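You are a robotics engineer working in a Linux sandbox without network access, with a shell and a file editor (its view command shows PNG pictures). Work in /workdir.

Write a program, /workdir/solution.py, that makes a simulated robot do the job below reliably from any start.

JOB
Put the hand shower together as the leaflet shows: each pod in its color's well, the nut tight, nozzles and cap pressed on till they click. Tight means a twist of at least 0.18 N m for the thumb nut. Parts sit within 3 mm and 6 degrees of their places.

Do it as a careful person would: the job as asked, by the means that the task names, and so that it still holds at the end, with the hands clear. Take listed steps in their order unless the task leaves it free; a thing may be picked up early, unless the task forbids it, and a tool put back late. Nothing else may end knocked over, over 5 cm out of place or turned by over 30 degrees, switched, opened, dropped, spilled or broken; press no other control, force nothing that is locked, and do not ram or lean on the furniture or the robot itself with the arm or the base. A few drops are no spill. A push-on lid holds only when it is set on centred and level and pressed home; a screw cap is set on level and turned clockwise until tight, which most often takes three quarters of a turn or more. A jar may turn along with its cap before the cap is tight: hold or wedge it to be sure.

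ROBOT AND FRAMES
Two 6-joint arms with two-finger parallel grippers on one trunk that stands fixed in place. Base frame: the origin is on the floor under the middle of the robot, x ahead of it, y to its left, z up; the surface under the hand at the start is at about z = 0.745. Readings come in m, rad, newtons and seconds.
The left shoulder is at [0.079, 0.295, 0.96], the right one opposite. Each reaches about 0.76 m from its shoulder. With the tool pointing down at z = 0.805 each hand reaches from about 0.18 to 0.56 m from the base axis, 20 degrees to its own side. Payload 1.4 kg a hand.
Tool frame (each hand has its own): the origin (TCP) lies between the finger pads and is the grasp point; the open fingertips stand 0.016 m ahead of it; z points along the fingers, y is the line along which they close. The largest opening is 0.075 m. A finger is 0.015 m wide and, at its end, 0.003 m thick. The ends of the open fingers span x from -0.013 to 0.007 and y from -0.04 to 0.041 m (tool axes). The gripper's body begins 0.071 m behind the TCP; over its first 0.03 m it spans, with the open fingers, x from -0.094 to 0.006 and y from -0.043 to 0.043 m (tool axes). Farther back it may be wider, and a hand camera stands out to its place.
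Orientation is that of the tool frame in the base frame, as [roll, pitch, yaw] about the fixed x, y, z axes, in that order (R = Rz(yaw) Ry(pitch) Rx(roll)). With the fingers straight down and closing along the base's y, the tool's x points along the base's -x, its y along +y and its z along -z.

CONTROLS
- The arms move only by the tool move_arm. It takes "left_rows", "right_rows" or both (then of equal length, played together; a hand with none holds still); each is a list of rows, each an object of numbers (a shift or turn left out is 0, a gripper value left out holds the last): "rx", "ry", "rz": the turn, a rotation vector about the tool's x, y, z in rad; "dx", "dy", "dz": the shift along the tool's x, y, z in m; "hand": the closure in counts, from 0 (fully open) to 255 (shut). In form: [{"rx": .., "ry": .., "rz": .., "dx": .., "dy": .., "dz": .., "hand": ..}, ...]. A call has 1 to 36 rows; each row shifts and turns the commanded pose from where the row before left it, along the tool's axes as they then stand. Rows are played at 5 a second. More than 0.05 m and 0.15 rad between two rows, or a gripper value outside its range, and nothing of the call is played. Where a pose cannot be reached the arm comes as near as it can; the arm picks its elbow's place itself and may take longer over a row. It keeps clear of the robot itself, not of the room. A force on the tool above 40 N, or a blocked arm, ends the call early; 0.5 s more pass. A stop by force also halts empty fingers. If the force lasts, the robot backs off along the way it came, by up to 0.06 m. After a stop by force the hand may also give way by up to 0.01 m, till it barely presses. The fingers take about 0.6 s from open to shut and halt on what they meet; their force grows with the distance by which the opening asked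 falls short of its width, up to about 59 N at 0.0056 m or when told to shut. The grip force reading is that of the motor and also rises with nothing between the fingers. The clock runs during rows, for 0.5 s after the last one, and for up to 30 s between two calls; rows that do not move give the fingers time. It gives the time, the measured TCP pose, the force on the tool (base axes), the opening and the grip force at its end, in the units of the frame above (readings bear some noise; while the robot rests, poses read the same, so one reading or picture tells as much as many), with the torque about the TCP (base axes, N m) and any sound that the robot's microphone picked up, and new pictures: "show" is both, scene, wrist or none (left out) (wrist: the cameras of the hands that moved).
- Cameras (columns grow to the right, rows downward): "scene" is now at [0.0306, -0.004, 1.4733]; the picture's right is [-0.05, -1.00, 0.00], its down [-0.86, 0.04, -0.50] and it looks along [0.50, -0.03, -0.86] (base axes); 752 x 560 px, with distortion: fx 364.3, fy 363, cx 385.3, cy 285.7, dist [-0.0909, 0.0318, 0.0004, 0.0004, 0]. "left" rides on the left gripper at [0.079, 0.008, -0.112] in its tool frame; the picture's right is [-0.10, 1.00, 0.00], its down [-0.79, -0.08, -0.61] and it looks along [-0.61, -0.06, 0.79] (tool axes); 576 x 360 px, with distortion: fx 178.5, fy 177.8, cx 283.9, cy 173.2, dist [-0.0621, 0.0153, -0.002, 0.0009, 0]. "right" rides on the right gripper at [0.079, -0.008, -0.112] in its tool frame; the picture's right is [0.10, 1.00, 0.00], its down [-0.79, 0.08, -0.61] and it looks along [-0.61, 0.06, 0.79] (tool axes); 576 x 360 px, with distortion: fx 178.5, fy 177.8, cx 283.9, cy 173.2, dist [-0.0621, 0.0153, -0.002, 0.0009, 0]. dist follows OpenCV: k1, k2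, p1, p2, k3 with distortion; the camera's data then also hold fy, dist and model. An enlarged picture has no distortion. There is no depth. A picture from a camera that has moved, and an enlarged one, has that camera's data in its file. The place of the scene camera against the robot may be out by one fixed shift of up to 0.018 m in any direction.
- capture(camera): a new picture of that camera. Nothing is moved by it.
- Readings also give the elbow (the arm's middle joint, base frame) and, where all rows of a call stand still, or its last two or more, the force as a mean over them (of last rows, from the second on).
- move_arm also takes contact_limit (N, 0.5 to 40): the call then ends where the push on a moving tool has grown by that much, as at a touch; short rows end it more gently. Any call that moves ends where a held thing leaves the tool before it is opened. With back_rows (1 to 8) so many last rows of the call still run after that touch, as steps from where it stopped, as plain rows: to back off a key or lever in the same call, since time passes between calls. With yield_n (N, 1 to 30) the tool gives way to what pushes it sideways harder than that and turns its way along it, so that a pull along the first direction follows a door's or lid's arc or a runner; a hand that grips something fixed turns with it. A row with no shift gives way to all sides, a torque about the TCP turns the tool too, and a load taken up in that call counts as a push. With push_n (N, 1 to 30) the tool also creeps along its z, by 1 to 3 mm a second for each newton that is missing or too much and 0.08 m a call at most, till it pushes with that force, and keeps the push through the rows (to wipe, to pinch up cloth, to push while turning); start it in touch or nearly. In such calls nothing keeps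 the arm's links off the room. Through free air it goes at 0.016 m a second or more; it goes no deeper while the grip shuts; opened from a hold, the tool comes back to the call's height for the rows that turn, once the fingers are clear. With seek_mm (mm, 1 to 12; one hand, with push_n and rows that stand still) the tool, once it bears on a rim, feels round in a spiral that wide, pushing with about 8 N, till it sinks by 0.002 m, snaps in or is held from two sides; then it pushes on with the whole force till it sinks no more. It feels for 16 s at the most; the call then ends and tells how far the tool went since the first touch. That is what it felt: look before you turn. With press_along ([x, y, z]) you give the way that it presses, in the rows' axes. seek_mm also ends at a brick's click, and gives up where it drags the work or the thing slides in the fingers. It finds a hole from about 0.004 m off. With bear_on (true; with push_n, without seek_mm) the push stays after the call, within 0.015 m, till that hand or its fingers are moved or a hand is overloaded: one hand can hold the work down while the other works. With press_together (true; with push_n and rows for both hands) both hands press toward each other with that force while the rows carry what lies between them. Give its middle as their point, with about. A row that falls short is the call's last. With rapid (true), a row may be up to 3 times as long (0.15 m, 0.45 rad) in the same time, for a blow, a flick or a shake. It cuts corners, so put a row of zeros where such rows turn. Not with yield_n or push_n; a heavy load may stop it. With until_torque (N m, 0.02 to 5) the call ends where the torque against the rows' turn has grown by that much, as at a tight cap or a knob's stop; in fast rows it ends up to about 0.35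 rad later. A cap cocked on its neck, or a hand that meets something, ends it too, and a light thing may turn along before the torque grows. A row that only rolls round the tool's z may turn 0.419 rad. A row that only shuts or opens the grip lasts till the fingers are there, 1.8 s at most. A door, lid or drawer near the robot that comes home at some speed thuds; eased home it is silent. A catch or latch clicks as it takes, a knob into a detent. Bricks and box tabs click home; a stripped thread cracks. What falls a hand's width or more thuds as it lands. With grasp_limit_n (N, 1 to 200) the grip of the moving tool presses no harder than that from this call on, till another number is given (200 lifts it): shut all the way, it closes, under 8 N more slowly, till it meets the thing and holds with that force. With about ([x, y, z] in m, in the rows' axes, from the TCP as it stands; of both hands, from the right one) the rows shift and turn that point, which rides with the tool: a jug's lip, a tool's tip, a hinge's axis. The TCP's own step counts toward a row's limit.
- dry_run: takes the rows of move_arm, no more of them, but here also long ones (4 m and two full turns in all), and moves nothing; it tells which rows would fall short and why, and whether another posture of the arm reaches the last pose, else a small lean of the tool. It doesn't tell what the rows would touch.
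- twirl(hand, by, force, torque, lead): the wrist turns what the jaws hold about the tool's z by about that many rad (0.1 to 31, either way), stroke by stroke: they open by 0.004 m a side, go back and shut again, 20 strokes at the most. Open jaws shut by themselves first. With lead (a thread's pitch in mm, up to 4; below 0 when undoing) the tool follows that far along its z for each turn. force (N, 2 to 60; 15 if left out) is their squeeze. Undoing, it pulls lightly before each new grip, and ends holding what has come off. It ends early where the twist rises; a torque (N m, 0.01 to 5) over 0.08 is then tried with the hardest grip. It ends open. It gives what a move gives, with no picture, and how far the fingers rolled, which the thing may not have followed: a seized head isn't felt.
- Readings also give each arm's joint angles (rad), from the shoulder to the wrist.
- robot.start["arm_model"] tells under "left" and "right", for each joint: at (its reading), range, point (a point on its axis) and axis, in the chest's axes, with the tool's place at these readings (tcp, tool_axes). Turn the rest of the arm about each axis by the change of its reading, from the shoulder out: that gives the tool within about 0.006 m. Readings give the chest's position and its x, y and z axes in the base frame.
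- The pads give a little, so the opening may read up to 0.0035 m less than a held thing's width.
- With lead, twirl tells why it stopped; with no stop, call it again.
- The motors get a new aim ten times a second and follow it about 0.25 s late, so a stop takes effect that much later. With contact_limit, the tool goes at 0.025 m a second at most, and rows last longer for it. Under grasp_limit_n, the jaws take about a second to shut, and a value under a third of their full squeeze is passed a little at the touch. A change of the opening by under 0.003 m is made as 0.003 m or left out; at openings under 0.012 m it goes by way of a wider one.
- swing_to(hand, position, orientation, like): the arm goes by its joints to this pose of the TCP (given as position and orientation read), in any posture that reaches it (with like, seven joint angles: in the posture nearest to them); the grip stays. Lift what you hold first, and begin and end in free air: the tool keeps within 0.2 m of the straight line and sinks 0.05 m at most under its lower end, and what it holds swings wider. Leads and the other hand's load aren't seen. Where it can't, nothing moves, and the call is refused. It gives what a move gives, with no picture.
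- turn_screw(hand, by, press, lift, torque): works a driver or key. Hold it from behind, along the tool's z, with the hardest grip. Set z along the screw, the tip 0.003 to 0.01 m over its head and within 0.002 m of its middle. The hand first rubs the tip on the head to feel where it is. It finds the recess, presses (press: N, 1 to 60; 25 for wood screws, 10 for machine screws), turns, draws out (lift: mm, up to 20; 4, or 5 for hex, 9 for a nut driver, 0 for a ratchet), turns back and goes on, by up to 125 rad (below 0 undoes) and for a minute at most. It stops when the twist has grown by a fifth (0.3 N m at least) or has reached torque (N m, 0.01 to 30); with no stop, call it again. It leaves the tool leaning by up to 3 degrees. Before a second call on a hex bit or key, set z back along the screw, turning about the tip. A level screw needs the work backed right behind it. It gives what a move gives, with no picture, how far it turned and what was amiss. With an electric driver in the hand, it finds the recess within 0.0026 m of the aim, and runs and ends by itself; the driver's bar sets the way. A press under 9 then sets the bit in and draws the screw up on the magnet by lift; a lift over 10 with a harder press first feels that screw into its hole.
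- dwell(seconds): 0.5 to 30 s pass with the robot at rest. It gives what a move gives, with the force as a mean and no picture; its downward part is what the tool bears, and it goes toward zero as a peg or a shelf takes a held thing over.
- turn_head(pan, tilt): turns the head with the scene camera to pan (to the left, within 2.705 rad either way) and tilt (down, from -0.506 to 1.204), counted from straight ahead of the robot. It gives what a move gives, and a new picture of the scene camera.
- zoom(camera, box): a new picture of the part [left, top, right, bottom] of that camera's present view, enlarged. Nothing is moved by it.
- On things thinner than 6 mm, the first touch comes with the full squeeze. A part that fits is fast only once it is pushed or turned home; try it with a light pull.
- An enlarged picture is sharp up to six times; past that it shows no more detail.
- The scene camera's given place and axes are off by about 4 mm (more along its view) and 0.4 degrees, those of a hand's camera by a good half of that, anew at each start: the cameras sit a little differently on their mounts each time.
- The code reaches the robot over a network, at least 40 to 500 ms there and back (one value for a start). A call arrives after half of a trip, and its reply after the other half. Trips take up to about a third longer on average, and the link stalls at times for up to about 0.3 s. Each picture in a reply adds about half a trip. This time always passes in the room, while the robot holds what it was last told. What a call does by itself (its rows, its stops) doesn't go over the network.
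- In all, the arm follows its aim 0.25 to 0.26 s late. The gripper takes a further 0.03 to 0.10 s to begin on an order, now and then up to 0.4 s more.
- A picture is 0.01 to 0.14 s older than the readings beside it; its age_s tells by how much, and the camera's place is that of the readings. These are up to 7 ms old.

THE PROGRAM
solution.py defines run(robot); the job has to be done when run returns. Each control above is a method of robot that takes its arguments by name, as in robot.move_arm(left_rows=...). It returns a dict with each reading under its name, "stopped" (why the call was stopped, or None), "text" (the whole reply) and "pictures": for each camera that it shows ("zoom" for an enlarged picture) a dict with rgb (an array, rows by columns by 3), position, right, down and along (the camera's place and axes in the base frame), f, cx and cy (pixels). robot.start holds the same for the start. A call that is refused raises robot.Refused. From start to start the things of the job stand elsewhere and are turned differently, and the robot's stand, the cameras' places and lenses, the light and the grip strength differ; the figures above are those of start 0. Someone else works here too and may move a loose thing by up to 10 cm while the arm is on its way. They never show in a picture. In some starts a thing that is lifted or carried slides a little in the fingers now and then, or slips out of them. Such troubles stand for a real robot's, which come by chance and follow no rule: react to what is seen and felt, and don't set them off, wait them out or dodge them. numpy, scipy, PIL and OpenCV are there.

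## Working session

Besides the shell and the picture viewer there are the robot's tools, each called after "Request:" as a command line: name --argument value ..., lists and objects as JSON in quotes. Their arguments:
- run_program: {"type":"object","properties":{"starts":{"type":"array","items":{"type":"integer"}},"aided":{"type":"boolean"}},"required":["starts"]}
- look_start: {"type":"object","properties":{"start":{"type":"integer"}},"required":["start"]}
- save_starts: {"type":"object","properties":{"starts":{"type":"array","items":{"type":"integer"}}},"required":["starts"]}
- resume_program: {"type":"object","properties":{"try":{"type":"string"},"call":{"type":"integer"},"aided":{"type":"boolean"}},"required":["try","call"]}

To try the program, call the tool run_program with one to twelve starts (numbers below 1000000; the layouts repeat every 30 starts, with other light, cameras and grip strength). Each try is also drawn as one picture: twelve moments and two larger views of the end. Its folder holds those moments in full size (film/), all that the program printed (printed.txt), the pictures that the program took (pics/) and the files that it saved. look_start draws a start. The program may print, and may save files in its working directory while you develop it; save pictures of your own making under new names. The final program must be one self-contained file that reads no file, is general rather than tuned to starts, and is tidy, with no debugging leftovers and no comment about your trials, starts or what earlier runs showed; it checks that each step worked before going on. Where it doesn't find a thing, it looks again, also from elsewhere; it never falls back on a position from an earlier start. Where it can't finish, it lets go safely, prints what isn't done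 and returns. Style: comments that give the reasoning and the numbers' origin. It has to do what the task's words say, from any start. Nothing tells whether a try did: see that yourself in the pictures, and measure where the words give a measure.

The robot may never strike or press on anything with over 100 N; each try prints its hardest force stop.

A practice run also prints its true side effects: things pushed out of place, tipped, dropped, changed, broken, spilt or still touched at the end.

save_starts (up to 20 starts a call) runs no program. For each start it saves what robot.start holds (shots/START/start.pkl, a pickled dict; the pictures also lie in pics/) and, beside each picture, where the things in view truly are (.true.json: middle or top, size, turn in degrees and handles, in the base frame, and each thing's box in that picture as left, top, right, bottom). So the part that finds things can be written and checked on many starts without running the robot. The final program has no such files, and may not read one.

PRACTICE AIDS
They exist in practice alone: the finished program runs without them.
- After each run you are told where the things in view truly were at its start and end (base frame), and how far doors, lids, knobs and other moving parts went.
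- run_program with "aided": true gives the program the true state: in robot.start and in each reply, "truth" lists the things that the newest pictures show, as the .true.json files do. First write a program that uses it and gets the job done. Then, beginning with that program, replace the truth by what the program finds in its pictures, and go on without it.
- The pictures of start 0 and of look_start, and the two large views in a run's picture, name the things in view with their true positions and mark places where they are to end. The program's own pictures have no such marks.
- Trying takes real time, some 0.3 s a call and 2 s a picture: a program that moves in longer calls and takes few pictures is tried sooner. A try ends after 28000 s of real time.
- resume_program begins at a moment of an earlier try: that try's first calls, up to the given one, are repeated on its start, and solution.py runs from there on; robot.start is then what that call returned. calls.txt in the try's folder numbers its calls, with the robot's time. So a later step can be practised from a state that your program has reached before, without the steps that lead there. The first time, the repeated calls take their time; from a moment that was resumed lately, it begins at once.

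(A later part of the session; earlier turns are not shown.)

```bash
cd /workdir && cat parts/60_table.py parts/70_plan.py parts/80_job.py
```

```text
# ---------------------------------------------------------------- what stands on the table

class Table:
    """The parts, the things that are none of our business, and the free room between them."""

    def __init__(self):
        self.body = None
        self.loose = []
        self.others = np.zeros((0, 5))
        self.inland = None       # map of the distance to the table's edge

    def tubes(self, without=()):
        """Everything in the way as upright tubes: x, y, inner and outer radius, top (m)."""
        return np.vstack([self.others] + [part.tubes() for part in (self.body, *self.loose)
                                          if part and part not in without])

    def clearance(self, poses, skin, without=()):
        """For each tool pose, the least distance between the skin's points and anything standing."""
        tubes = self.tubes(without)
        extent = np.linalg.norm(skin, axis=1).max() + 0.04
        gaps = []
        for pose in np.reshape(poses, (-1, 4, 4)):
            near = tubes[np.linalg.norm(tubes[:, :2] - pose[:2, 3], axis=1) < extent + tubes[:, 3]]
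            points = apply(pose, skin)[:, None]
            radius = np.linalg.norm(points[..., :2] - near[:, :2], axis=2)
            aside = np.maximum(radius - near[:, 3], near[:, 2] - radius)
            gaps.append(np.maximum(aside, points[..., 2] - near[:, 4]).min(initial=0.04))
        return np.array(gaps)

    def margin(self, points):
        """How far points (x, y) are from the table's edge."""
        cells = ((Overview.FAR_LEFT - points) / MM).astype(int)
        return self.inland[tuple(cells.clip(0, np.array(self.inland.shape) - 1).T)]


# ---------------------------------------------------------------- choosing how to grip and go

def around(part_pose, kind, margin):
    """Points round a part, for framing it in a picture."""
    reach = kind.radius * MM + margin
    return apply(part_pose, [(*reach * ray(angle), z) for angle in np.arange(8) * np.pi / 4
                             for z in (0, kind.height * MM)])


class Planner:
    """Chooses hands, grips, paths and places by reach and clearance."""
    TILTS = np.array([0, 8, 16, 24, 32, 40, 46, 50, 53]) * DEG
    STEEPEST = 17 * DEG      # a part held more aslant than this is not fitted but gripped anew
    GAPE = 7 * MM            # between each pad and a part as the fingers go down round it
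    RELEASE = 3.5 * MM       # and as they leave it
    OVER = 16 * MM           # height at which a hand or a held part arrives over its target

    def __init__(self, table, hands):
        self.table, self.hands = table, hands

    def cost(self, hand, poses, high, skin, without, spare=1.0):
        """Cost of working at tool poses that are approached from `high`; inf where it cannot be."""
        cost = np.full(len(poses), np.inf)
        over_table = (poses[:, 2, :3] @ skin[skin[:, 2] < 0].T).min(1) + poses[:, 2, 3] - TABLE
        if over_table.max() < 8 * MM:
            return cost
        out = poses[:, :3, 3] - (*hand.hub, 0)
        out *= (1, 1, 0) / np.linalg.norm(out[:, :2], axis=1, keepdims=True)
        # The pose has to stay in reach when the camera has corrected it by a centimetre.
        q, room = hand.chain.solve(hand.asked(shifted([poses, high], spare * 12 * MM * out)))
        room = room.reshape(2, -1).min(0)
        for i in np.flatnonzero((room > spare * 0.08) & (over_table > 8 * MM)):
            gap = self.table.clearance([poses[i], (poses[i] + high[i]) / 2], skin, without).min()
            if gap > spare * 1.5 * MM:
                cost[i] = (0.3 * abs(q[i, 5]) + 2 * max(0, 0.3 - room[i])
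                           + 0.25 * max(0, 10 - gap / MM, 14 - over_table[i] / MM))
        return cost

    def grasp(self, part, yaw, tilt, side):
        """The tool's pose round a part; the fingers lean by `tilt` toward `yaw` from the part's."""
        kind = part.kind
        axes = turn(UP * (part.yaw + yaw)) @ turn((0, -tilt, 0)) @ DOWN
        tip = np.r_[part.xy, TABLE + kind.tip * MM]
        if part.tilt:
            tip = apply(part.pose, kind.waist) + axes @ (Hand.TIP - Hand.PADS[:3, 3])
        # Leaning dips the corner of the fingertips, which lies 5.5 mm off their middle.
        tip[2] = max(tip[2], TABLE + (2.5 + 5.5 * max(0, np.sin(tilt))) * MM)
        return frame(tip + axes @ ((0, side * kind.offset * MM, 0) - Hand.TIP), axes)

    def approach(self, kind):
        """How far the fingers come down from where they first see a part."""
        return (max(kind.height, 26) - kind.tip) * MM + self.OVER

    def grasps(self, hand, part, spare=1.0):
        """Ways for a hand to take a part, cheapest first: (cost, yaw, tilt, side)."""
        kind = part.kind
        yaws, tilts = bearing(part.xy - hand.hub) - part.yaw + np.arange(-105, 106, 15) * DEG, self.TILTS
        if kind is SHOWER:
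            # With the pads along the handle its weight cannot swivel the post between them.
            yaws = np.array([-90, 90]) * DEG
        if part.tilt:
            # The hand stands a part up by swinging from one lean to the opposite one.
            yaws, tilts = (0, np.pi) if part.tilt < 180 else yaws, np.r_[tilts, -37 * DEG, -40 * DEG]
        ways = list(itertools.product(yaws, tilts, (1, -1) if kind.offset else (1,)))
        poses = np.array([self.grasp(part, *way) for way in ways])
        skin = Fingers(kind.width * MM + 2 * self.GAPE).skin(hand.mount)
        costs = self.cost(hand, poses, backed(poses, self.approach(kind)), skin, (part,), spare)
        costs += [abs(way[1]) / DEG / 8 for way in ways]
        return [(costs[i], *ways[i]) for i in np.argsort(costs) if np.isfinite(costs[i])]

    def setting(self, hand, part, grip, target, spare=1.0):
        """The cheapest way to set a held part on a target: cost and the part's yaw."""
        yaws = target.yaws
        poses = np.array([target.tool(part, grip, yaw, target.height) for yaw in yaws])
        skin = Fingers(part.kind.width * MM + 2 * self.RELEASE).skin(hand.mount)
        high = shifted(poses, UP * (target.over - target.height))
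        costs = self.cost(hand, poses, high, skin, (part,), spare)
        return costs.min(), yaws[costs.argmin()]

    def transfer(self, part, target, steepest=np.pi, spare=1.0):
        """The cheapest (hand, way of gripping) that takes a part to a target, or None."""
        options = [(cost, hand, way) for hand in self.hands
                   for cost, *way in self.grasps(hand, part, spare) if way[1] <= steepest]
        best, choice = np.inf, None
        for cost, hand, way in sorted(options, key=lambda option: option[0]):
            if cost < best:
                grip = inverse(self.grasp(part, *way)) @ part.pose
                cost += self.setting(hand, part, grip, target)[0]
                if cost < best:
                    best, choice = cost, (hand, way)
        return choice

    def handy(self, kind, spot, tilt):
        """The yaws in which to lay a part down so that a hand can tip it further up from there."""
        def tips(yaw):
            return bool(self.transfer(Part(kind, spot, yaw, tilt), Target(spot, ROUND, 90 * (tilt > 95))))

        if tilt % 180:
            return ROUND[[tips(yaw) for yaw in ROUND]]
        return ROUND if not tilt or tips(0) else []

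    def fingertip(self, part, out, heading, tilt, roll):
        """The pose in which the shut fingers press on a part to drag it toward `heading`."""
        radius, height = part.kind.shape.rim() * MM
        # A small part is pressed behind its middle, lest it tip; a large one at its near edge.
        spot = -0.6 * radius * ray(heading) if radius < 20 * MM else (7 * MM - radius) * ray(out)
        axes = turn(UP * out) @ turn((0, -tilt, 0)) @ DOWN @ turn(UP * roll)
        corners = np.vstack(Fingers(0).pieces()[:-1]) @ axes.T
        return frame(np.r_[part.xy + spot, TABLE + height] - corners[corners[:, 2].argmin()], axes)

    def dragging(self, hand, part, length):
        """The cheapest way to drag a part inward: the arguments for `fingertip`, or None."""
        out = bearing(part.xy - hand.hub)
        tubes = self.table.tubes(without=(part,))

        def crowding(angle):
            path = part.xy - np.outer((0.3, 0.65, 1), length * ray(out + angle))
            gaps = np.linalg.norm(path[:, None] - tubes[:, :2], axis=2) - tubes[:, 3]
            return abs(angle) + 100 * max(0, (part.kind.radius + 20) * MM - gaps.min())

        heading = out + np.pi + min(np.arange(-60, 61, 15) * DEG, key=crowding)
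        # The fingers stand 44 mm off the wrist's axis, so a rolled hand reaches farther.
        ways = [(out, heading, tilt * DEG, roll * DEG)
                for tilt in (0, 20, 36, 44, 48, 52, 56, 60) for roll in (-90, -60, 0, 60, 90)]
        poses = np.array([self.fingertip(part, *way) for way in ways])
        ends = shifted(poses, np.r_[length * ray(heading), 0])
        costs = self.cost(hand, poses, ends, Fingers(0).skin(hand.mount), (part,), spare=0.3)
        costs += [way[2] for way in ways]
        return ways[costs.argmin()] if np.isfinite(costs.min()) else None

    def route(self, hand, goal):
        """A path to a true pose: the lowest one that passes well over everything."""
        skin = hand.skin(max(hand.width, 30 * MM))
        without = (hand.held,)
        ends = np.array([hand.true, goal])
        wanted = min(20 * MM, self.table.clearance(ends, skin, without).min() - 2 * MM)
        last = hand.reach(hand.asked(goal))[0]
        best, path = -np.inf, None
        for rise in (0, 0.025, 0.05, 0.08, 0.12, 0.17):
            stops = [hand.q]
            for end in ends:
                lift = ends[:, 2, 3].min() + rise - end[2, 3]
                if lift > 0:
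                    q, room = hand.chain.solve(hand.asked(hand.raised(end, lift)))
                    stops += list(q[room > 0])
            legs = list(zip(stops, stops[1:] + [last]))
            fine = np.vstack([hand.between(*leg, pace=0.3) for leg in legs])
            poses = [hand.truly(pose, hand.error) for pose in hand.chain.forward(fine)[0]]
            lowest = min(apply(pose, skin)[:, 2].min() for pose in poses) - TABLE
            gap = min(lowest + 10 * MM, self.table.clearance(poses, skin, without).min())
            if gap > best:
                best, path = gap, np.vstack([hand.between(*leg) for leg in legs])
            if gap >= wanted:
                break
        return path


@dataclass
class Target:
    """Where and how a part is to be set."""
    xy: np.ndarray
    yaws: np.ndarray         # that it may have there
    tilt: int = 0
    height: float = 0.0      # above the table
    over: float = 50 * MM    # height at which it arrives

    def tool(self, part, grip, yaw, height):
        """The pose of a tool that holds a part here; a lying one is rolled so that the hand is on top."""
        roll = -bearing(grip[2, :2]) if self.tilt % 180 else 0
        return (standing(self.xy, yaw, height) @ part.kind.resting(self.tilt * DEG)
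                @ frame(axes=turn(UP * roll)) @ inverse(grip))


# ---------------------------------------------------------------- looking round and moving parts

class Handler:
    """Finds, takes and sets down parts; one hand works at a time while the other waits aside."""

    def __init__(self, robot):
        self.robot = robot
        self.hands = [Hand(robot, side) for side in ('left', 'right')]
        self.table = Table()
        self.planner = Planner(self.table, self.hands)
        self.out = list(self.hands)      # hands that are over the table
        self.todo = list(ORDER)
        self.seats = []
        self.well_colours = None

    def travel(self, hand, goal):
        self.park(but=hand)
        if not self.out:
            hand.anchor()
        self.out = [hand]
        hand.follow(self.planner.route(hand, goal))

    def park(self, but=None):
        """Take hands aside, out of each other's way and of the scene camera's view."""
        for hand in [hand for hand in self.out if hand is not but]:
            outward = np.sign(hand.hub[1])
            rest = frame((*hand.hub + (0.07, outward * 0.2), TABLE + 0.235),
                         turn(UP * outward * 50 * DEG) @ DOWN)
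            hand.follow(self.planner.route(hand, rest))
            self.out.remove(hand)

    def overview(self, camera, lens, correction=np.eye(4)):
        """The table from a camera's present place, from tiles that are enlarged three times."""
        area = np.linspace(Overview.NEAR_RIGHT, Overview.FAR_LEFT, 5).T
        marks = [(x, y, TABLE) for x, y in itertools.product(*area)]
        pixels = lens.project(apply(inverse(lens.pose), marks)).clip(0, lens.size)
        size = lens.size / 3
        corners = [np.linspace(low, high - step, int(np.ceil((high - low) / step - 1e-6)))
                   for low, high, step in zip(pixels.min(0), pixels.max(0), size)]
        boxes = [np.r_[corner, corner + size].tolist() for corner in itertools.product(*corners)]
        return Overview([self.robot.zoom(camera=camera, box=box)['pictures']['zoom'] for box in boxes],
                        correction)

    def survey(self):
        """Look the table over until the body and the part that is next have been found."""
        table = self.table

        def has_next():
            return not self.todo or any(part.kind is self.todo[0] for part in table.loose)

        self.park()
        for pan in (0.0, 0.35, -0.35):
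            reply = self.robot.turn_head(pan=pan, tilt=0.95)
            view = self.overview('scene', Lens(reply['pictures']['scene']))
            found = view.find(self.todo, assembled(self.seats))
            table.body = next((part for part in found if part.kind is SHOWER), None)
            table.loose = [part for part in found if part is not table.body]
            if pan == 0:
                table.inland, table.others = view.ground(found)
            if table.body:
                self.well_colours = self.well_colours or view.well_colours(table.body)
                if has_next():
                    return
        if not table.body:
            raise Trouble('the body is not to be seen')
        # The hands' cameras see behind the things that hide a part from the head.
        for hand, aside in itertools.product(self.hands, (0.06, 0.3)):
            self.travel(hand, frame((0.36, np.sign(hand.hub[1]) * aside, TABLE + 0.2), DOWN))
            lens = Lens(self.robot.capture(camera=hand.side)['pictures'][hand.side])
            view = self.overview(hand.side, lens, hand.true @ hand.mount @ inverse(lens.pose))
            for part in view.find(self.todo, table.body.shape):
                if part.kind is self.todo[0] and norm(part.xy - table.body.xy) > 0.06:
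                    part.doubt = 12 * MM
                    return table.loose.append(part)
        raise Trouble(f'the {self.todo[0].name} is not to be seen')

    def sight(self, hand, part, doubt, any_way_up=False):
        """Measure a part on the table with a hand's camera; gives the picture."""
        part.doubt = max(part.doubt, doubt)
        margin = 3 * np.sqrt(part.doubt ** 2 + hand.doubt[0, 0]) + 8 * MM
        picture = hand.look(around(part.pose, part.kind, margin))
        news = any_way_up and hand.recognise(picture, part)
        if not hand.measure(picture, part):
            raise Trouble(f'the {part.kind.name} is not where it was')
        if news:
            raise Tipped(f'the {part.kind.name} lies {part.tilt} degrees from upright')
        return picture

    def check_hold(self, hand, picture=None):
        """Measure how the held part sits in the fingers; it must not have swivelled much."""
        kind, before = hand.held.kind, hand.grip
        if not hand.spans(kind):
            raise Trouble(f'the {kind.name} is not in the fingers')
        found = picture and hand.feel(picture, 0.7 * MM)
        found = found or hand.feel(hand.look(around(hand.carried, kind, 9 * MM)), 1.5 * MM)
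        if not found or lean(inverse(before) @ hand.grip) > 8 * DEG:
            raise Trouble(f'the {kind.name} has shifted in the fingers')

    def approach(self, hand, part, pose):
        """Bring the open fingers above a pose at a part, and measure the part."""
        self.travel(hand, backed(pose, self.planner.approach(part.kind)))
        if not hand.calibrated:
            hand.calibrate()
        hand.open(part.kind.width * MM + 2 * self.planner.GAPE)
        self.sight(hand, part, 5 * MM, any_way_up=bool(part.kind.rests))

    def take(self, hand, part, way):
        kind, planner = part.kind, self.planner
        self.approach(hand, part, planner.grasp(part, *way))
        goal, misses = planner.grasp(part, *way), []
        for back in (planner.approach(kind) - 8 * MM, *[12 * MM] * 5):
            hand.descend(backed(goal, back), goal, misses)
            self.sight(hand, part, 2.5 * MM)
            goal = planner.grasp(part, *way)
            miss = inverse(hand.true) @ goal
            across, along = miss[:2, 3], miss[2, 3]
            if norm(across) < 6 * MM and abs(along) < 2 * MM and lean(miss) < 1.5 * DEG:
                if norm(across) > 1.5 * MM:
                    hand.inch(hand.true[:2, :2] @ across, Hand.TIP)
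                # The pads overlap a nozzle's band by only 7 mm.
                if abs(goal[2, 3] - hand.true[2, 3]) < 2 * MM:
                    break
        hand.shut()
        hand.held, hand.grip = part, inverse(hand.true) @ part.pose
        hand.grip[1, 3] = -way[2] * kind.offset * MM
        hand.lift(45 * MM)
        self.check_hold(hand)

    def over(self, hand, target):
        """Carry the held part to above a target; gives the yaw that it is to have there."""
        for spare in (1, 0.1):
            cost, yaw = self.planner.setting(hand, hand.held, hand.grip, target, spare)
            if np.isfinite(cost):
                self.travel(hand, target.tool(hand.held, hand.grip, yaw, target.over))
                return yaw
        raise Trouble(f'the {hand.held.kind.name} cannot be set down as it is held')

    def let_go(self, hand):
        hand.relax()
        hand.open(hand.width + 2 * self.planner.RELEASE + 2 * MM)
        hand.held = None

    def put(self, hand, target):
        """Set the held part down on the table."""
        part = hand.held
        yaw = self.over(hand, target)
        hand.feel(hand.look(around(hand.carried, part.kind, 9 * MM)), 1.5 * MM)
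        hand.move(target.tool(part, hand.grip, yaw, 8 * MM), step=10 * MM, settle=False)
        hand.move(target.tool(part, hand.grip, yaw, -5 * MM), step=3 * MM, settle=False, rest=1)
        part.xy, part.tilt = apply(hand.carried, part.kind.waist)[:2], target.tilt
        part.yaw = bearing(hand.carried[:2, 2 if part.tilt % 180 else 0])
        self.let_go(hand)
        hand.lift(self.planner.approach(part.kind))
        self.sight(hand, part, 4 * MM)

    def free_spots(self, part, hands, keep_off=(), tilt=0):
        """Targets on free table where one of these hands, upright, can take a part; best first."""
        table = self.table
        spots = np.mgrid[0.2:0.56:0.015, -0.5:0.5:0.015].reshape(2, -1).T
        tubes = np.vstack([table.tubes(without=(part,)), *keep_off])
        gap = np.linalg.norm(spots[:, None] - tubes[:, :2], axis=2) - tubes[:, 3]
        gap = (gap - 25 * MM * (tubes[:, 4] > TABLE + 0.05)).min(1)
        gap = np.minimum(gap, table.margin(spots) + 10 * MM) - part.kind.radius * MM
        away = np.min([np.abs(np.linalg.norm(spots - hand.hub, axis=1) - 0.36) for hand in hands], axis=0)
        cost = (np.maximum(0, 0.045 - gap) * 10 + np.maximum(0, away - 0.07) * 5
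                + np.linalg.norm(spots - part.xy, axis=1))
        cost[gap < 18 * MM] = np.inf
        for _ in range(12):
            if np.isfinite(cost.min()):
                spot = spots[cost.argmin()]
                yaws = self.planner.handy(part.kind, spot, tilt)
                if len(yaws):
                    yield Target(spot, yaws, tilt)
                cost[np.linalg.norm(spots - spot, axis=1) < 0.04] = np.inf

    def shift(self, part, targets):
        """Move a part to the first of these targets that a hand can take it to; tells if one could."""
        for spare, target in ((spare, target) for target in targets for spare in (1, 0.3)):
            choice = self.planner.transfer(part, target, spare=spare)
            if choice:
                self.take(choice[0], part, choice[1])
                self.put(choice[0], target)
                return True
        return False

    def drag(self, part):
        """Draw a part that no grip reaches nearer, with the shut fingertips pressed on its top."""
        planner, length = self.planner, 70 * MM
        hand = min(self.hands, key=lambda hand: norm(part.xy - hand.hub))
        way = planner.dragging(hand, part, length)
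        if not way:
            raise Trouble(f'there is no way to move the {part.kind.name}')
        self.approach(hand, part, planner.fingertip(part, *way))
        hand.open(0)
        misses = []
        for _ in range(6):
            hover = shifted(planner.fingertip(part, *way), np.r_[-hand.drift(Hand.TIP), 1] * 7 * MM)
            hand.descend(backed(hover, 12 * MM), hover, misses)
            self.sight(hand, part, 2.5 * MM)
            miss = planner.fingertip(part, *way)[:3, 3] - hand.true[:3, 3]
            if norm(miss[:2] + miss[2] * hand.drift(Hand.TIP)) < 2 * MM:
                break
        for _ in range(3):
            # At this reach the shoulder sticks so hard that one dip may fall short.
            gap = hand.true[2, 3] - planner.fingertip(part, *way)[2, 3]
            if gap > 1.5 * MM:
                hand.dip(gap + 2 * MM, Hand.TIP)
        # The pads grip better than the table does, so a light push takes the part along.
        pull = np.r_[length * ray(way[1]), 0]
        hand.move(shifted(hand.true, pull), step=5 * MM, settle=False, push=2.5)
        part.xy = part.xy + pull[:2]
        hand.relax()
        hand.lift(35 * MM)
        self.sight(hand, part, 8 * MM)

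    def ferry(self, part, hands, keep_off=()):
        """Bring a part to stand upright on a free spot within easy reach of one of these hands."""
        for _ in range(5):
            # A hand tips a part by a quarter turn at most; failing that, it lays it more handily.
            tilts = [tilt for tilt in (0, *part.kind.rests) if 0 <= part.tilt - tilt < 95]
            if not any(self.shift(part, self.free_spots(part, hands, keep_off, tilt)) for tilt in tilts):
                self.drag(part)
            elif not part.tilt:
                return
        raise Trouble(f'the {part.kind.name} cannot be gripped')

    def withdraw(self):
        """After trouble: get the hands clear, and put back what one of them still holds."""
        for hand in self.out:
            part = hand.held
            if not part or hand.width < 4 * MM:
                self.let_go(hand)
            low = apply(hand.true, hand.skin(hand.width))[:, 2].min() - TABLE
            if low < 0.1:
                # Higher than the finished shower, whatever the hand was in or beside.
                hand.lift(0.105 - low)
            if hand.held:
                yaws = np.array([part.yaw]) if part.kind is SHOWER else ROUND
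                spots = [part.xy] + [target.xy for target in self.free_spots(part, [hand])]
                for tilt, spot in itertools.product((0, *part.kind.rests), spots):
                    target = Target(spot, yaws, tilt)
                    if np.isfinite(self.planner.setting(hand, part, hand.grip, target, 0.1)[0]):
                        return self.put(hand, target)
                raise Trouble(f'there is no place for the {part.kind.name}')
```

```bash
cd /workdir && cat parts/90_steps.py; cat dev/trace.py; cat dev/e26.py
```

```text
# ---------------------------------------------------------------- the leaflet's steps

class Job(Handler):
    SWEEP = 105 * DEG    # the wrist rolls this far either way; its limit is 118 degrees
    THREAD = 6.1         # mm that the nut is screwed down, at 1 mm a turn
    TIGHT = 0.29         # N m: the 0.18 asked for, and three times the reading's noise on top

    def __init__(self, robot):
        super().__init__(robot)
        self.turned = 0.0        # by how much (rad) the nut has been turned
        self.twists = [0.0]      # with which it has resisted, step by step
        self.tight = False

    def work(self):
        self.persist(self.survey)
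        self.persist(self.place_body)
        while self.todo:
            self.persist(self.assemble)
            if self.seats[-1].kind is THUMB:
                self.persist(self.tighten)
        self.park()

    def persist(self, step):
        """Do a step; after trouble clear the hands, look again and try anew."""
        lost = False
        for _ in range(10):
            try:
                if lost:
                    self.withdraw()
                    self.survey()
                return step()
            except Tipped as news:
                print(f'Seen: {news}.')
                lost = False
            except (Trouble, self.robot.Refused) as trouble:
                lost = True
                print(f'Trouble: {trouble}.')
                for hand in self.out:
                    hand.mistrust(5 * MM, 3 * MM, 1 * DEG)
        raise Hopeless

    # -- step 1: the body goes where upright hands can work on it

    def work_places(self):
        """Places for the body, best first, each with the parts that are in the way there."""
        table, body = self.table, self.table.body
        loose = np.array([(*part.xy, part.kind.radius * MM) for part in table.loose])
        found = []
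        for x, y, twist in np.mgrid[0.28:0.52:0.01, -0.15:0.151:0.015, -24:25:8].reshape(3, -1).T:
            there = Part(SHOWER, (x, y), body.yaw + twist * DEG)
            # An upright hand reaches 0.48 m from its arm's hub.
            near, far = sorted(norm(there.xy - hand.hub) for hand in self.hands)
            spine = there.xy + np.outer(np.arange(0, 0.21, 0.02), ray(there.yaw))
            radius = np.where(np.arange(len(spine)) == 0, 62 * MM, 13 * MM)
            if near > 0.445 or (table.margin(spine) < radius).any():
                continue
            other_gaps, gaps = ((np.linalg.norm(spine[:, None] - things[:, :2], axis=2)
                                 - radius[:, None] - things[:, 2]).min(0)
                                for things in (table.others[:, [0, 1, 3]], loose))
            if other_gaps.min(initial=1) < 0.04:
                continue
            cost = (40 * max(0, near - 0.42) + 25 * max(0, far - 0.44) + 40 * max(0, far - 0.48)
                    + np.where(gaps < 0.016, 1.2, 20 * np.maximum(0, 0.03 - gaps)).sum()
                    + abs(twist) / 100 + 0.5 * norm(there.xy - body.xy))
            found.append((cost, there, [part for part, gap in zip(table.loose, gaps) if gap < 0.016]))
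        return [place[1:] for place in sorted(found, key=lambda place: place[0])]

    def place_body(self):
        body = self.table.body
        if not any(hand.error.any() for hand in self.hands):
            # The body cannot be mistaken for a neighbour, so the scene camera's error is found on it.
            ways = [(cost, hand, way) for hand in self.hands for cost, *way in self.planner.grasps(hand, body)]
            if not ways:
                raise Trouble('the body is out of reach')
            _, first, way = min(ways, key=lambda option: option[0])
            self.approach(first, body, self.planner.grasp(body, *way))
            for hand in set(self.hands) - {first}:
                hand.error[:2], hand.doubt[:2, :2] = first.error[:2], np.eye(2) * (7 * MM) ** 2
        for there, in_the_way in self.work_places()[:40]:
            target = Target(there.xy, np.array([there.yaw]), over=55 * MM)
            if norm(there.xy - body.xy) < 15 * MM and not in_the_way:
                return
            for part in in_the_way:
                self.ferry(part, self.hands, [there.tubes()])
            if self.shift(body, [target]):
                return
        raise Trouble('there is no place for the body')

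    # -- steps 2 to 9: a part goes into its seat

    def free_seats(self, kind):
        places = [np.zeros(2)]
        if kind in PODS:
            places = [WELLS[self.well_colours.index(kind)]]
        if kind is SPRAY:
            twist = next(seat.twist for seat in self.seats if seat.kind is FRONT)
            places = [hole for hole in HOLES @ turn(UP * twist)[:2, :2].T
                      if all(norm(hole - seat.xy) > 10 for seat in self.seats if seat.kind is SPRAY)]
        return [Seat(kind, place, kind.seat) for place in places]

    def target(self, seat):
        body = self.table.body
        yaws = body.yaw + np.arange(4) * np.pi / 2 if seat.kind is FRONT else ROUND
        top = body.shape.tubes[:, 5].max() * MM
        return Target(seat.pose(body)[:2, 3], yaws, height=seat.height * MM, over=top + 14 * MM)

    def fetch(self, kind):
        """Take a part in such a way that it can be fitted; gives the hand and the seat."""
        parts = sorted((part for part in self.table.loose if part.kind is kind),
                       key=lambda part: norm(part.xy - self.table.body.xy))
        if not parts:
            raise Trouble(f'the {kind.name} has not been seen')
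        seats = self.free_seats(kind)
        fitter = min(self.hands, key=lambda hand: min(norm(self.target(seat).xy - hand.hub) for seat in seats))
        for _ in range(3):
            for seat in seats:
                choice = self.planner.transfer(parts[0], self.target(seat), self.planner.STEEPEST)
                if choice and not parts[0].tilt:
                    self.take(choice[0], parts[0], choice[1])
                    return choice[0], seat
            self.ferry(parts[0], [fitter])
        raise Trouble(f'no hand can take the {kind.name} to the body')

    def peek(self, hand, seat):
        """The face plate hides the body from the camera, so it is held aside for the look."""
        def above(aside=0):
            pose = seat.pose(self.table.body, self.target(seat).over)
            return shifted(pose, aside) @ inverse(hand.grip)

        away = bearing(-hand.true[:2, 0])
        asides = [55 * MM * np.r_[ray(away + angle * DEG), 0]
                  for angle in (0, 45, -45, 90, -90, 135, -135)]
        aside = asides[np.argmax(hand.can_reach([above(1.2 * aside) for aside in asides]))]
        # The hand arrives in the direction in which it will return, so that the backlash stays put.
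        hand.move(above(), above(1.2 * aside), above(aside), step=12 * MM)
        self.sight(hand, self.table.body, 5 * MM)
        hand.move(above(), step=12 * MM)

    def gauge(self, hand, seat):
        """See the held part and the body in one picture: the way to its seat, and its height."""
        body, kind = self.table.body, seat.kind
        picture = hand.look(np.vstack([around(hand.carried, kind, 5 * MM),
                                       around(seat.pose(body), kind, 12 * MM)]))
        self.check_hold(hand, picture)
        if kind is not FRONT and not hand.measure(picture, body):
            self.sight(hand, body, 6 * MM)
        return seat.pose(body)[:2, 3] - hand.carried[:2, 3], hand.carried[2, 3] - TABLE

    def align(self, hand, seat, level):
        """Hold the part just above `level`, so that a dip takes it into its seat; gives its height."""
        foot = hand.grip[:3, 3]

        def hover(rise=0.0):
            there = seat.pose(self.table.body, level + 6 * MM + rise)
            return shifted(there, (*-6 * MM * hand.drift(foot), 0)) @ inverse(hand.grip)

        misses = []
        hand.descend(hover(8 * MM), hover(), misses)
        for attempts_left in range(5, -1, -1):
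            miss, height = self.gauge(hand, seat)
            miss -= (height - level) * hand.drift(foot)
            askew = turn_vector(hover()[:3, :3] @ hand.true[:3, :3].T)
            askew[2] *= bool(seat.kind.symmetry)
            far_off = norm(miss) > 5 * MM or not 0 < height - level < 11 * MM or norm(askew) > 2 * DEG
            if not attempts_left or not far_off and norm(miss) < 0.9 * MM:
                return height
            if far_off:
                hand.descend(hover(14 * MM), hover(), misses)
            else:
                hand.inch(miss, foot)

    def lower(self, hand, seat, height):
        hand.move(seat.pose(self.table.body, height) @ inverse(hand.grip), step=3 * MM, settle=False, rest=2)

    def works_in(self, hand, seat, level):
        """Stir the part until it has sunk below `level`; tells whether it has."""
        for effort in range(4):
            miss, height = self.gauge(hand, seat)
            if height < level or effort == 3 or norm(miss) > 6 * MM:
                return height < level
            if effort:
                hand.press(1 + 2 * effort)
            # The face plate's square hole has to meet the post's corners, too.
            wiggle = (5 + 2 * effort) * DEG if seat.kind is FRONT else 0
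            hand.stir(miss, hand.grip[:3, 3], (8 + 4 * effort) * MM, wiggle)

    def slides_home(self, hand, seat):
        """Lead a loosely fitting part past its narrow places and down; tells whether it went."""
        first, *later = ((seat.height + entry) * MM for entry in seat.kind.entries)
        hand.dip(self.align(hand, seat, first) - first + 6 * MM, hand.grip[:3, 3])
        # Only the readings tell the face plate's height, and under load they are up to 3 mm low.
        sunk = 4 * MM if seat.kind is FRONT else 1.2 * MM
        if not self.works_in(hand, seat, first - sunk):
            return False
        for level in later:
            self.lower(hand, seat, level - 8 * MM)
            if not self.works_in(hand, seat, level - sunk):
                return False
        if seat.kind is THUMB:
            seat.height += self.THREAD
        self.lower(hand, seat, (seat.height - 4) * MM)
        return self.works_in(hand, seat, (seat.height + 3) * MM)

    def clicks_home(self, hand, seat):
        """Set a nozzle or the cap on and press until it clicks; tells whether it did."""
        level = (seat.height + seat.kind.entries[0]) * MM
        hand.clicked = False
        hand.dip(self.align(hand, seat, level) - level + 5 * MM, hand.grip[:3, 3])
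        miss, _ = self.gauge(hand, seat)
        if norm(miss) > 1.5 * MM:
            hand.stir(miss, hand.grip[:3, 3], 6 * MM)
        # They click at 10 to 14 N; the wrist buckles above 25 N.
        for force in (8, 14, 19, 23):
            if not hand.clicked:
                hand.press(force)
                self.gauge(hand, seat)  # DEV
        return hand.clicked

    def rise_of(self, hand, seat):
        """Look at a part that has been let go: how far it is above its seat (inf if it is not there)."""
        body = self.table.body
        rest = assembled(other for other in self.seats if other is not seat)
        body.shape = rest + seat.kind.shape.moved(*seat.xy, seat.height, seat.twist)
        try:
            offset = hand.inspect(self.sight(hand, body, 3 * MM), body, seat, rest)
            if offset is not None and seat.kind.symmetry:
                seat.twist += offset[1]
        finally:
            body.shape = assembled(self.seats)
        return np.inf if offset is None else offset[0]

    def assemble(self):
        kind, body = self.todo[0], self.table.body
        hand, seat = self.fetch(kind)
        part = hand.held
        seat.twist = self.over(hand, self.target(seat)) - body.yaw
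        self.check_hold(hand)
        for _ in range(3):
            seat.height = kind.seat
            if kind is FRONT:
                self.peek(hand, seat)
            else:
                self.sight(hand, body, 5 * MM)
            if self.clicks_home(hand, seat) if kind.clicks else self.slides_home(hand, seat):
                self.let_go(hand)
                gripped_at = hand.true
                hand.lift(30 * MM)
                rise = self.rise_of(hand, seat)
                if rise < 2.5 * MM or kind.clicks:
                    self.seats.append(seat)
                    self.todo.pop(0)
                    self.table.loose.remove(part)
                    body.shape = assembled(self.seats)
                    return
                hand.move(gripped_at)
                hand.shut()
                hand.held = part
                self.check_hold(hand)
            hand.lift((kind.seat + kind.entries[0] + 12) * MM + TABLE - hand.carried[2, 3])
        raise Trouble(f'the {kind.name} does not go home')

    # -- step 7: the nut is turned home

    def tighten(self):
        """Screw the nut down stroke by stroke, regripping it, until the twist is enough."""
        body, nut = self.table.body, self.seats[-1]
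        hand = min(self.hands, key=lambda hand: norm(body.xy - hand.hub))
        outward = bearing(body.xy - hand.hub)

        def tool(axis, roll, tip):
            axes = turn(UP * (outward + roll)) @ DOWN
            return frame(np.r_[axis, TABLE + tip] - axes @ Hand.TIP, axes)

        def arc(axis, end, tips, step):
            """A path from the present roll to `end`, in rows of `step` (rad)."""
            start = wrap(bearing(-hand.true[:2, 0]) - outward)
            rows = np.linspace((start, tips[0]), (end, tips[1]), int(abs(end - start) / step) + 2)
            return hand.reach(hand.asked([tool(axis, *row) for row in rows[1:]]))

        self.travel(hand, tool(body.xy, self.SWEEP, (nut.height + 30) * MM))
        if not hand.calibrated:
            hand.calibrate()
        hand.open((THUMB.width + 18) * MM)
        self.sight(hand, body, 5 * MM)
        twists, free = self.twists, (self.THREAD - 0.75) * 2 * np.pi
        idle = []        # what the wrist's own friction adds to the twist
        for _ in range(20):
            # The fingertips stay well above the face plate's hub, which is as wide as the nut.
            tip = (nut.height + 5) * MM
            hand.follow(np.vstack([
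                arc(body.xy, self.SWEEP, (tip + 4 * MM, tip + 12 * MM), 0.14),
                hand.reach(hand.asked([tool(body.xy, self.SWEEP, tip + up * MM) for up in (8, 4, 1, 0)]))]))
            rise = self.rise_of(hand, nut)
            if np.isinf(rise):
                raise Trouble('the thumb nut is not to be seen on its rod')
            nut.height += rise / MM / 2
            hand.shut()
            if not hand.spans(THUMB):
                raise Trouble('the thumb nut is not in the fingers')
            # The pads have centred the hand on the nut; across them the picture tells where it is.
            *axis, tip = apply(hand.true, Hand.TIP) - UP * TABLE
            axis += hand.true[:2, 0] * (hand.true[:2, 0] @ (body.xy - axis))
            roll, strained = self.SWEEP, 0.0
            while roll > -self.SWEEP and strained < 50 * DEG and twists[-1] < self.TIGHT:
                # The twist rises over some 35 degrees, and then the body would turn along.
                rising = max(twists[-2:]) > 0.08
                step = 6 * DEG if rising else max(25 * DEG, free - self.turned)
                strained += step * rising
                end, fast = max(roll - step, -self.SWEEP), step > 25 * DEG
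                try:
                    # Pushing down holds the body on the table.
                    hand.follow(arc(axis, end, (tip, tip), 0.13 if fast else 0.07), settle=False, rest=1,
                                push=7 + 10 * strained, **{'until_torque': 0.22} if fast else {})
                    twists.append(hand.twist - np.median(idle or [0.05]))
                except Stopped:
                    end = wrap(bearing(-hand.true[:2, 0]) - outward)
                    twists.append(0.1)
                if fast and twists[-1] < 0.08:
                    idle.append(hand.twist)
                self.turned += roll - end
                nut.height = max(THUMB.seat, nut.height - (roll - end) / (2 * np.pi))
                roll = end
                say('  roll %.0f twist %.2f h %.1f turned %.2f' % (roll / DEG, twists[-1], nut.height, self.turned / 2 / np.pi), handstate(hand))  # DEV
            hand.relax()
            hand.open((THUMB.width + 18) * MM)
            if twists[-1] >= (self.TIGHT if strained < 50 * DEG else 0.22):
                hand.lift(25 * MM)
                nut.height = THUMB.seat
                # A nut that has jammed on its way down twists as hard as a tight one.
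                self.tight = self.rise_of(hand, nut) < 2.5 * MM or self.turned > free
                break
        if not self.tight:
            raise Trouble('the thumb nut does not get tight')


def run(robot):
    job = Job(robot)
    try:
        job.work()
        print('The hand shower is assembled.')
    except Hopeless:
        with contextlib.suppress(Trouble, robot.Refused):
            job.withdraw()
        with contextlib.suppress(Trouble, robot.Refused):
            job.park()
        left = [kind.name for kind in job.todo] + ['tightening the nut'] * (not job.tight)
        print('Not done:', ', '.join(left) or 'taking the hands aside')
import copy,pickle,os,time,functools,traceback
np.set_printoptions(precision=1,suppress=True,linewidth=200,floatmode='fixed')
_log=open('log.txt','w',buffering=1);_state=dict(calls=0,clock=0,pics=0,depth=0,truth=None)
os.makedirs('fit',exist_ok=True)
def say(*a): print('%3d %5.0f'%(_state['calls'],_state['clock']),' '*_state['depth'],*a,file=_log)
class Spy:
    def __init__(s,r): s._r=r;s.start=r.start;s.Refused=r.Refused
    def __getattr__(s,n):
        f=getattr(s._r,n)
        def g(**k):
            r=f(**k);_state['calls']+=1;_state['clock']=r.get('clock',_state['clock'])
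            if r.get('truth'): _state['truth']=r['truth']
            if r.get('pictures'): _state['pics']+=1
            if r.get('stopped'): say('STOPPED',r['stopped'])
            if r.get('sound') or r.get('sounds'): say('SOUND',r.get('sound'),r.get('sounds'))
            odd=[l for l in r['text'].splitlines() if not l.startswith(('left','right','clock','chest','head')) ] if n not in('zoom','capture') else []
            odd=[l for l in odd if not l.startswith('truth')]
            odd=[l for l in odd if not l.startswith(('stops so far','picture'))]
            if odd: say('TEXT',n,odd,[k for k in r if not k.startswith(('left','right','clock','chest','head'))])
            return r
        return g
def short(v):
    if isinstance(v,Hand): return v.side
    if isinstance(v,Part): return '%s@%s%s'%(v.kind.name,v.xy*1e3,'/%d'%v.tilt if v.tilt else '')
    if isinstance(v,Kind): return v.name
    if isinstance(v,Seat): return v.kind.name
    if isinstance(v,Target): return 'T%s/%d'%(v.xy*1e3,v.tilt)
    if isinstance(v,np.ndarray) and v.shape==(4,4): return str((v[:3,3]-[0,0,TABLE])*1e3)
    if isinstance(v,np.ndarray) and v.ndim==1 and len(v)<4 and abs(v).max()<1: return str(v*1e3)
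    if isinstance(v,float): return '%.4g'%v
    if isinstance(v,(list,tuple)): return '('+','.join(short(x) for x in v[:4])+')'
    return str(v)[:40]
def traced(cls,names,after=None):
    for n in names.split():
        if not hasattr(cls,n): continue
        def mk(f,n):
            @functools.wraps(f)
            def g(self,*a,**k):
                if not after: say(n,*map(short,a))
                _state['depth']+=1
                try: r=f(self,*a,**k)
                except Exception as e:
                    _state['depth']-=1;say('!!',n,repr(e)[:150]);raise
                _state['depth']-=1
                if after: say(n,*after(self,a,r))
                return r
            return g
        setattr(cls,n,mk(getattr(cls,n),n))
def handstate(h):
    r=h.reply;s='tcp%s'%((h.true[:3,3]-[0,0,TABLE])*1e3)
    if h.held: s+=' foot%s lean %.1f'%((h.carried[:3,3]-[0,0,TABLE])*1e3,lean(h.carried)/DEG)
    return s+' F%s Mz %.2f w %.1f'%(np.array(r.get(h.side+'_mean force',r[h.side+'_force'])),r[h.side+'_wrist_torque'][2],h.width*1e3)
_fit=Picture.fit
def fit(self,shape,pose_of,cov,hidden=None,blind=None,**k):
    m=_fit(self,shape,pose_of,cov,hidden,blind,**k);_state['match']=m
    if self.size[0]<1000 and not _state.get('quiet'):
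        if not hasattr(self,'im'): self.im=np.clip(255*(self.rgb/255.)**0.7,0,255).astype(np.uint8);self.n=0;self.name='fit/%03d'%_state['calls'];self.rec=[]
        T=pose_of(m.x);P,D=shape.edges(inverse(T)[:3,3])
        if hidden is not None: P=P[~hidden(T,P)]
        col=[(0,255,0),(255,0,255),(255,255,0),(0,255,255)][self.n%4]
        for u in self.project(apply(T,P))[::2]: cv2.circle(self.im,tuple(int(round(a*16)) for a in u),10,col,-1,cv2.LINE_AA,4)
        cv2.putText(self.im,'%s q%.2f'%(self.name[4:],m.quality),(4,14+14*self.n),0,0.45,col,1,cv2.LINE_AA);self.n+=1
        cv2.imwrite(self.name+'.jpg',self.im[...,::-1],[cv2.IMWRITE_JPEG_QUALITY,92])
        self.rec.append(dict(T=T,x=m.x,cov=cov,q=m.quality,T0=pose_of(0*m.x),hand=_state.get('hand')))
        pickle.dump(dict(pic=_state['pics'],f=self.focal,c=self.centre,rgb=self.rgb.astype(np.uint8),rec=self.rec,truth=_state['truth']),open(self.name+'.pkl','wb'))
    return m
Picture.fit=fit
_stances=Part.stances
_rec=Hand.recognise
def recognise(self,picture,part):
    _state['quiet']=1
    try: return _rec(self,picture,part)
    finally: _state['quiet']=0
Hand.recognise=recognise
_screens=Hand.screens
def screens(self,picture,with_held):
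    _state['hand']=dict(side=self.side,width=self.width,mount=self.mount,grip=self.grip,held=self.held and self.held.kind.name,true=self.true,with_held=with_held)
    return _screens(self,picture,with_held)
Hand.screens=screens
def _view(s): cv2.imwrite('fit/view%03d.jpg'%_state['calls'],s.rgb[...,::-1].astype(np.uint8));return ''
def _m(): m=_state['match'];return 'q%.2f'%m.quality
traced(Job,'survey approach take put ferry place_body assemble slides_home clicks_home peek tighten drag erect withdraw tamp')
traced(Hand,'inspect',lambda s,a,r:(a[2].kind.name,_m(),_state['match'].x*[1e3,1e3,1e3,1/DEG],'model h %.1f'%a[2].height))
traced(Overview,'find',lambda s,a,r:(_view(s),len(r),*map(short,r)))
traced(Job,'travel',lambda s,a,r:(a[0].side,'to',short(a[1]),handstate(a[0])))
traced(Hand,'move',lambda s,a,r:('to',short(a[-1]),handstate(s)))
traced(Hand,'inch',lambda s,a,r:(a[0]*1e3,handstate(s)))
traced(Hand,'shut press twist stir dip',lambda s,a,r:(*map(short,a),handstate(s)))
traced(Hand,'recognise',lambda s,a,r:(r,a[1].tilt,'%.0f'%(a[1].yaw/DEG)))
traced(Picture,'busyness',lambda s,a,r:(a[2],'%.2f'%r))
traced(Job,'gauge',lambda s,a,r:(r[0]*1e3,'h %.1f'%(r[1]*1e3),handstate(a[0])))
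traced(Hand,'calibrate',lambda s,a,r:(_m(),_state['match'].x*1e3))
traced(Hand,'measure',lambda s,a,r:(a[1].kind.name,_m(),'dx',_state['match'].x*[1e3,1e3,1/DEG,1e3,1e3,1e3,1/DEG,1/DEG,1/DEG],'at',a[1].xy*1e3,'%.1f'%(a[1].yaw/DEG),'err',s.error*[1e3,1e3,1e3,1/DEG,1/DEG,1/DEG]))
traced(Hand,'feel',lambda s,a,r:(_m(),'dx',_state['match'].x*np.repeat([1e3,1/DEG],3),'grip',s.grip[:3,3]*1e3))
_moves=[];_follow=Arm.follow
def follow(self,path,settle=True,**o):
    if 1: return _follow(self,path,settle,**o)
    d=dict(side=self.side,q0=self.q,aim0=self.aim,path=np.array(path),aims=self.leads(path),settle=settle,held=getattr(self,'held',None) and self.held.kind.name,call=_state['calls'])
    _follow(self,path,settle,**o);d.update(q=self.q,J=self.jacobian);_moves.append(d);pickle.dump(_moves,open('moves.pkl','wb'))
Arm.follow=follow
_KINDS=[SHOWER,*PODS,SPACER,PLATE,WHEEL,FRONT,THUMB,SPRAY,COVER]
def _enc(v,memo):
    if isinstance(v,Kind): return ('K',_KINDS.index(v))
    if isinstance(v,Hand) and memo.get('top'): return ('H',v.side)
    if isinstance(v,(Part,Shape,Table,Seat)):
        if id(v) in memo: return ('R',id(v))
        memo[id(v)]=1;return ('O',type(v).__name__,id(v),{k:_enc(x,memo) for k,x in vars(v).items()})
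    if isinstance(v,(list,tuple,set)): return ('L',type(v).__name__,[_enc(x,memo) for x in v])
    if isinstance(v,dict): return ('D',[(_enc(k,memo),_enc(x,memo)) for k,x in v.items()])
    return ('V',v)
def _dec(e,memo):
    t=e[0]
    if t=='K': return _KINDS[e[1]]
    if t=='H': return memo[e[1]]
    if t=='R': return memo[e[1]]
    if t=='O':
        o=object.__new__(globals()[e[1]]);memo[e[2]]=o;e[1]=='Part' and setattr(o,'tilt',0);vars(o).update({k:_dec(x,memo) for k,x in e[3].items()});return o
    if t=='L': return dict(list=list,tuple=tuple,set=set)[e[1]](_dec(x,memo) for x in e[2])
    if t=='D': return {_dec(k,memo):_dec(x,memo) for k,x in e[1]}
    return e[1]
def checkpoint(job,tag=''):
    memo=dict(top=1);st={k:v for k,v in job.robot.start.items() if k!='pictures'}
    st['pictures']={c:{**p,'rgb':np.zeros((*p['rgb'].shape[:2],0))} for c,p in job.robot.start['pictures'].items()}
    job.table.inland=job.table.inland.astype(np.float16);d=dict(start=st,job={k:_enc(v,memo) for k,v in vars(job).items() if k not in('robot','hands','planner','scout')},
      hands=[{k:_enc(v,memo) for k,v in vars(h).items() if k not in('robot','reply','chain','lens')} for h in job.hands])
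    pickle.dump(d,open('ck_%d.pkl'%_state['calls'],'wb'));say('CHECKPOINT',tag)
def restore(robot,path):
    d=pickle.load(open(path,'rb'));spy=Spy(robot);spy.start=d['start'];job=Job(spy);memo={h.side:h for h in job.hands}
    for k,e in d['job'].items():
        v=_dec(e,memo)
        if k=='table': vars(job.table).update(vars(v))
        else: setattr(job,k,v)
    r=spy.dwell(seconds=0.5)
    for h,hd in zip(job.hands,d['hands']): vars(h).update({k:_dec(e,memo) for k,e in hd.items()});h.read(r)
    return job


_persist=Job.persist
def persist(self,step):
    _persist(self,step);checkpoint(self,step.__name__+' '+(self.seats[-1].kind.name if self.seats else ''))
Job.persist=persist
def print(*a,file=None):
    import builtins
    if file is None: say('PRINT',*a)
    builtins.print(*a,file=file)
_run=run
def run(robot):
    try: _run(Spy(robot))
    except Exception: say(traceback.format_exc()[-900:]);raise
import glob
def run(robot):
    c=np.array(robot.start['arm_model']['left']['tcp']) if 0 else None
    truth=robot.turn_head(pan=0.0,tilt=0.95)['truth']
    for d in glob.glob('/workdir/runs/025_start*'):
        t0=pickle.load(open(d+'/survey.pkl','rb'))['truth']
        if norm(np.array(t0[0]['centre'])-truth[0]['centre'])<0.003: break
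    job=restore(robot,max(glob.glob(d+'/ck_*.pkl'),key=lambda f:int(f.split('_')[-1][:-4])));T=job.table
    job.persist(job.survey)
    K={'white':PODS[0],'black':PODS[1],'orange':PODS[2],'nozzle':SPRAY,'nut':THUMB,'cap':COVER}
    for t in truth:
        if t['tilt']:
            k=[k for w,k in K.items() if w in t['name']][0];at=[Part(k,t['centre'][:2])]
            def step():
                at[0]=p=min((p for p in T.loose if p.kind is k),key=lambda p:norm(p.xy-at[0].xy));job.ferry(p,job.hands)
            print('RIGHT',t['name'],t['tilt'])
            try: job.persist(step)
            except Hopeless: print('hopeless');job.withdraw()
    job.park();print([(t['name'],t['tilt']) for t in job.robot.turn_head(pan=0.0,tilt=0.95)['truth'] if t['tilt']])
```

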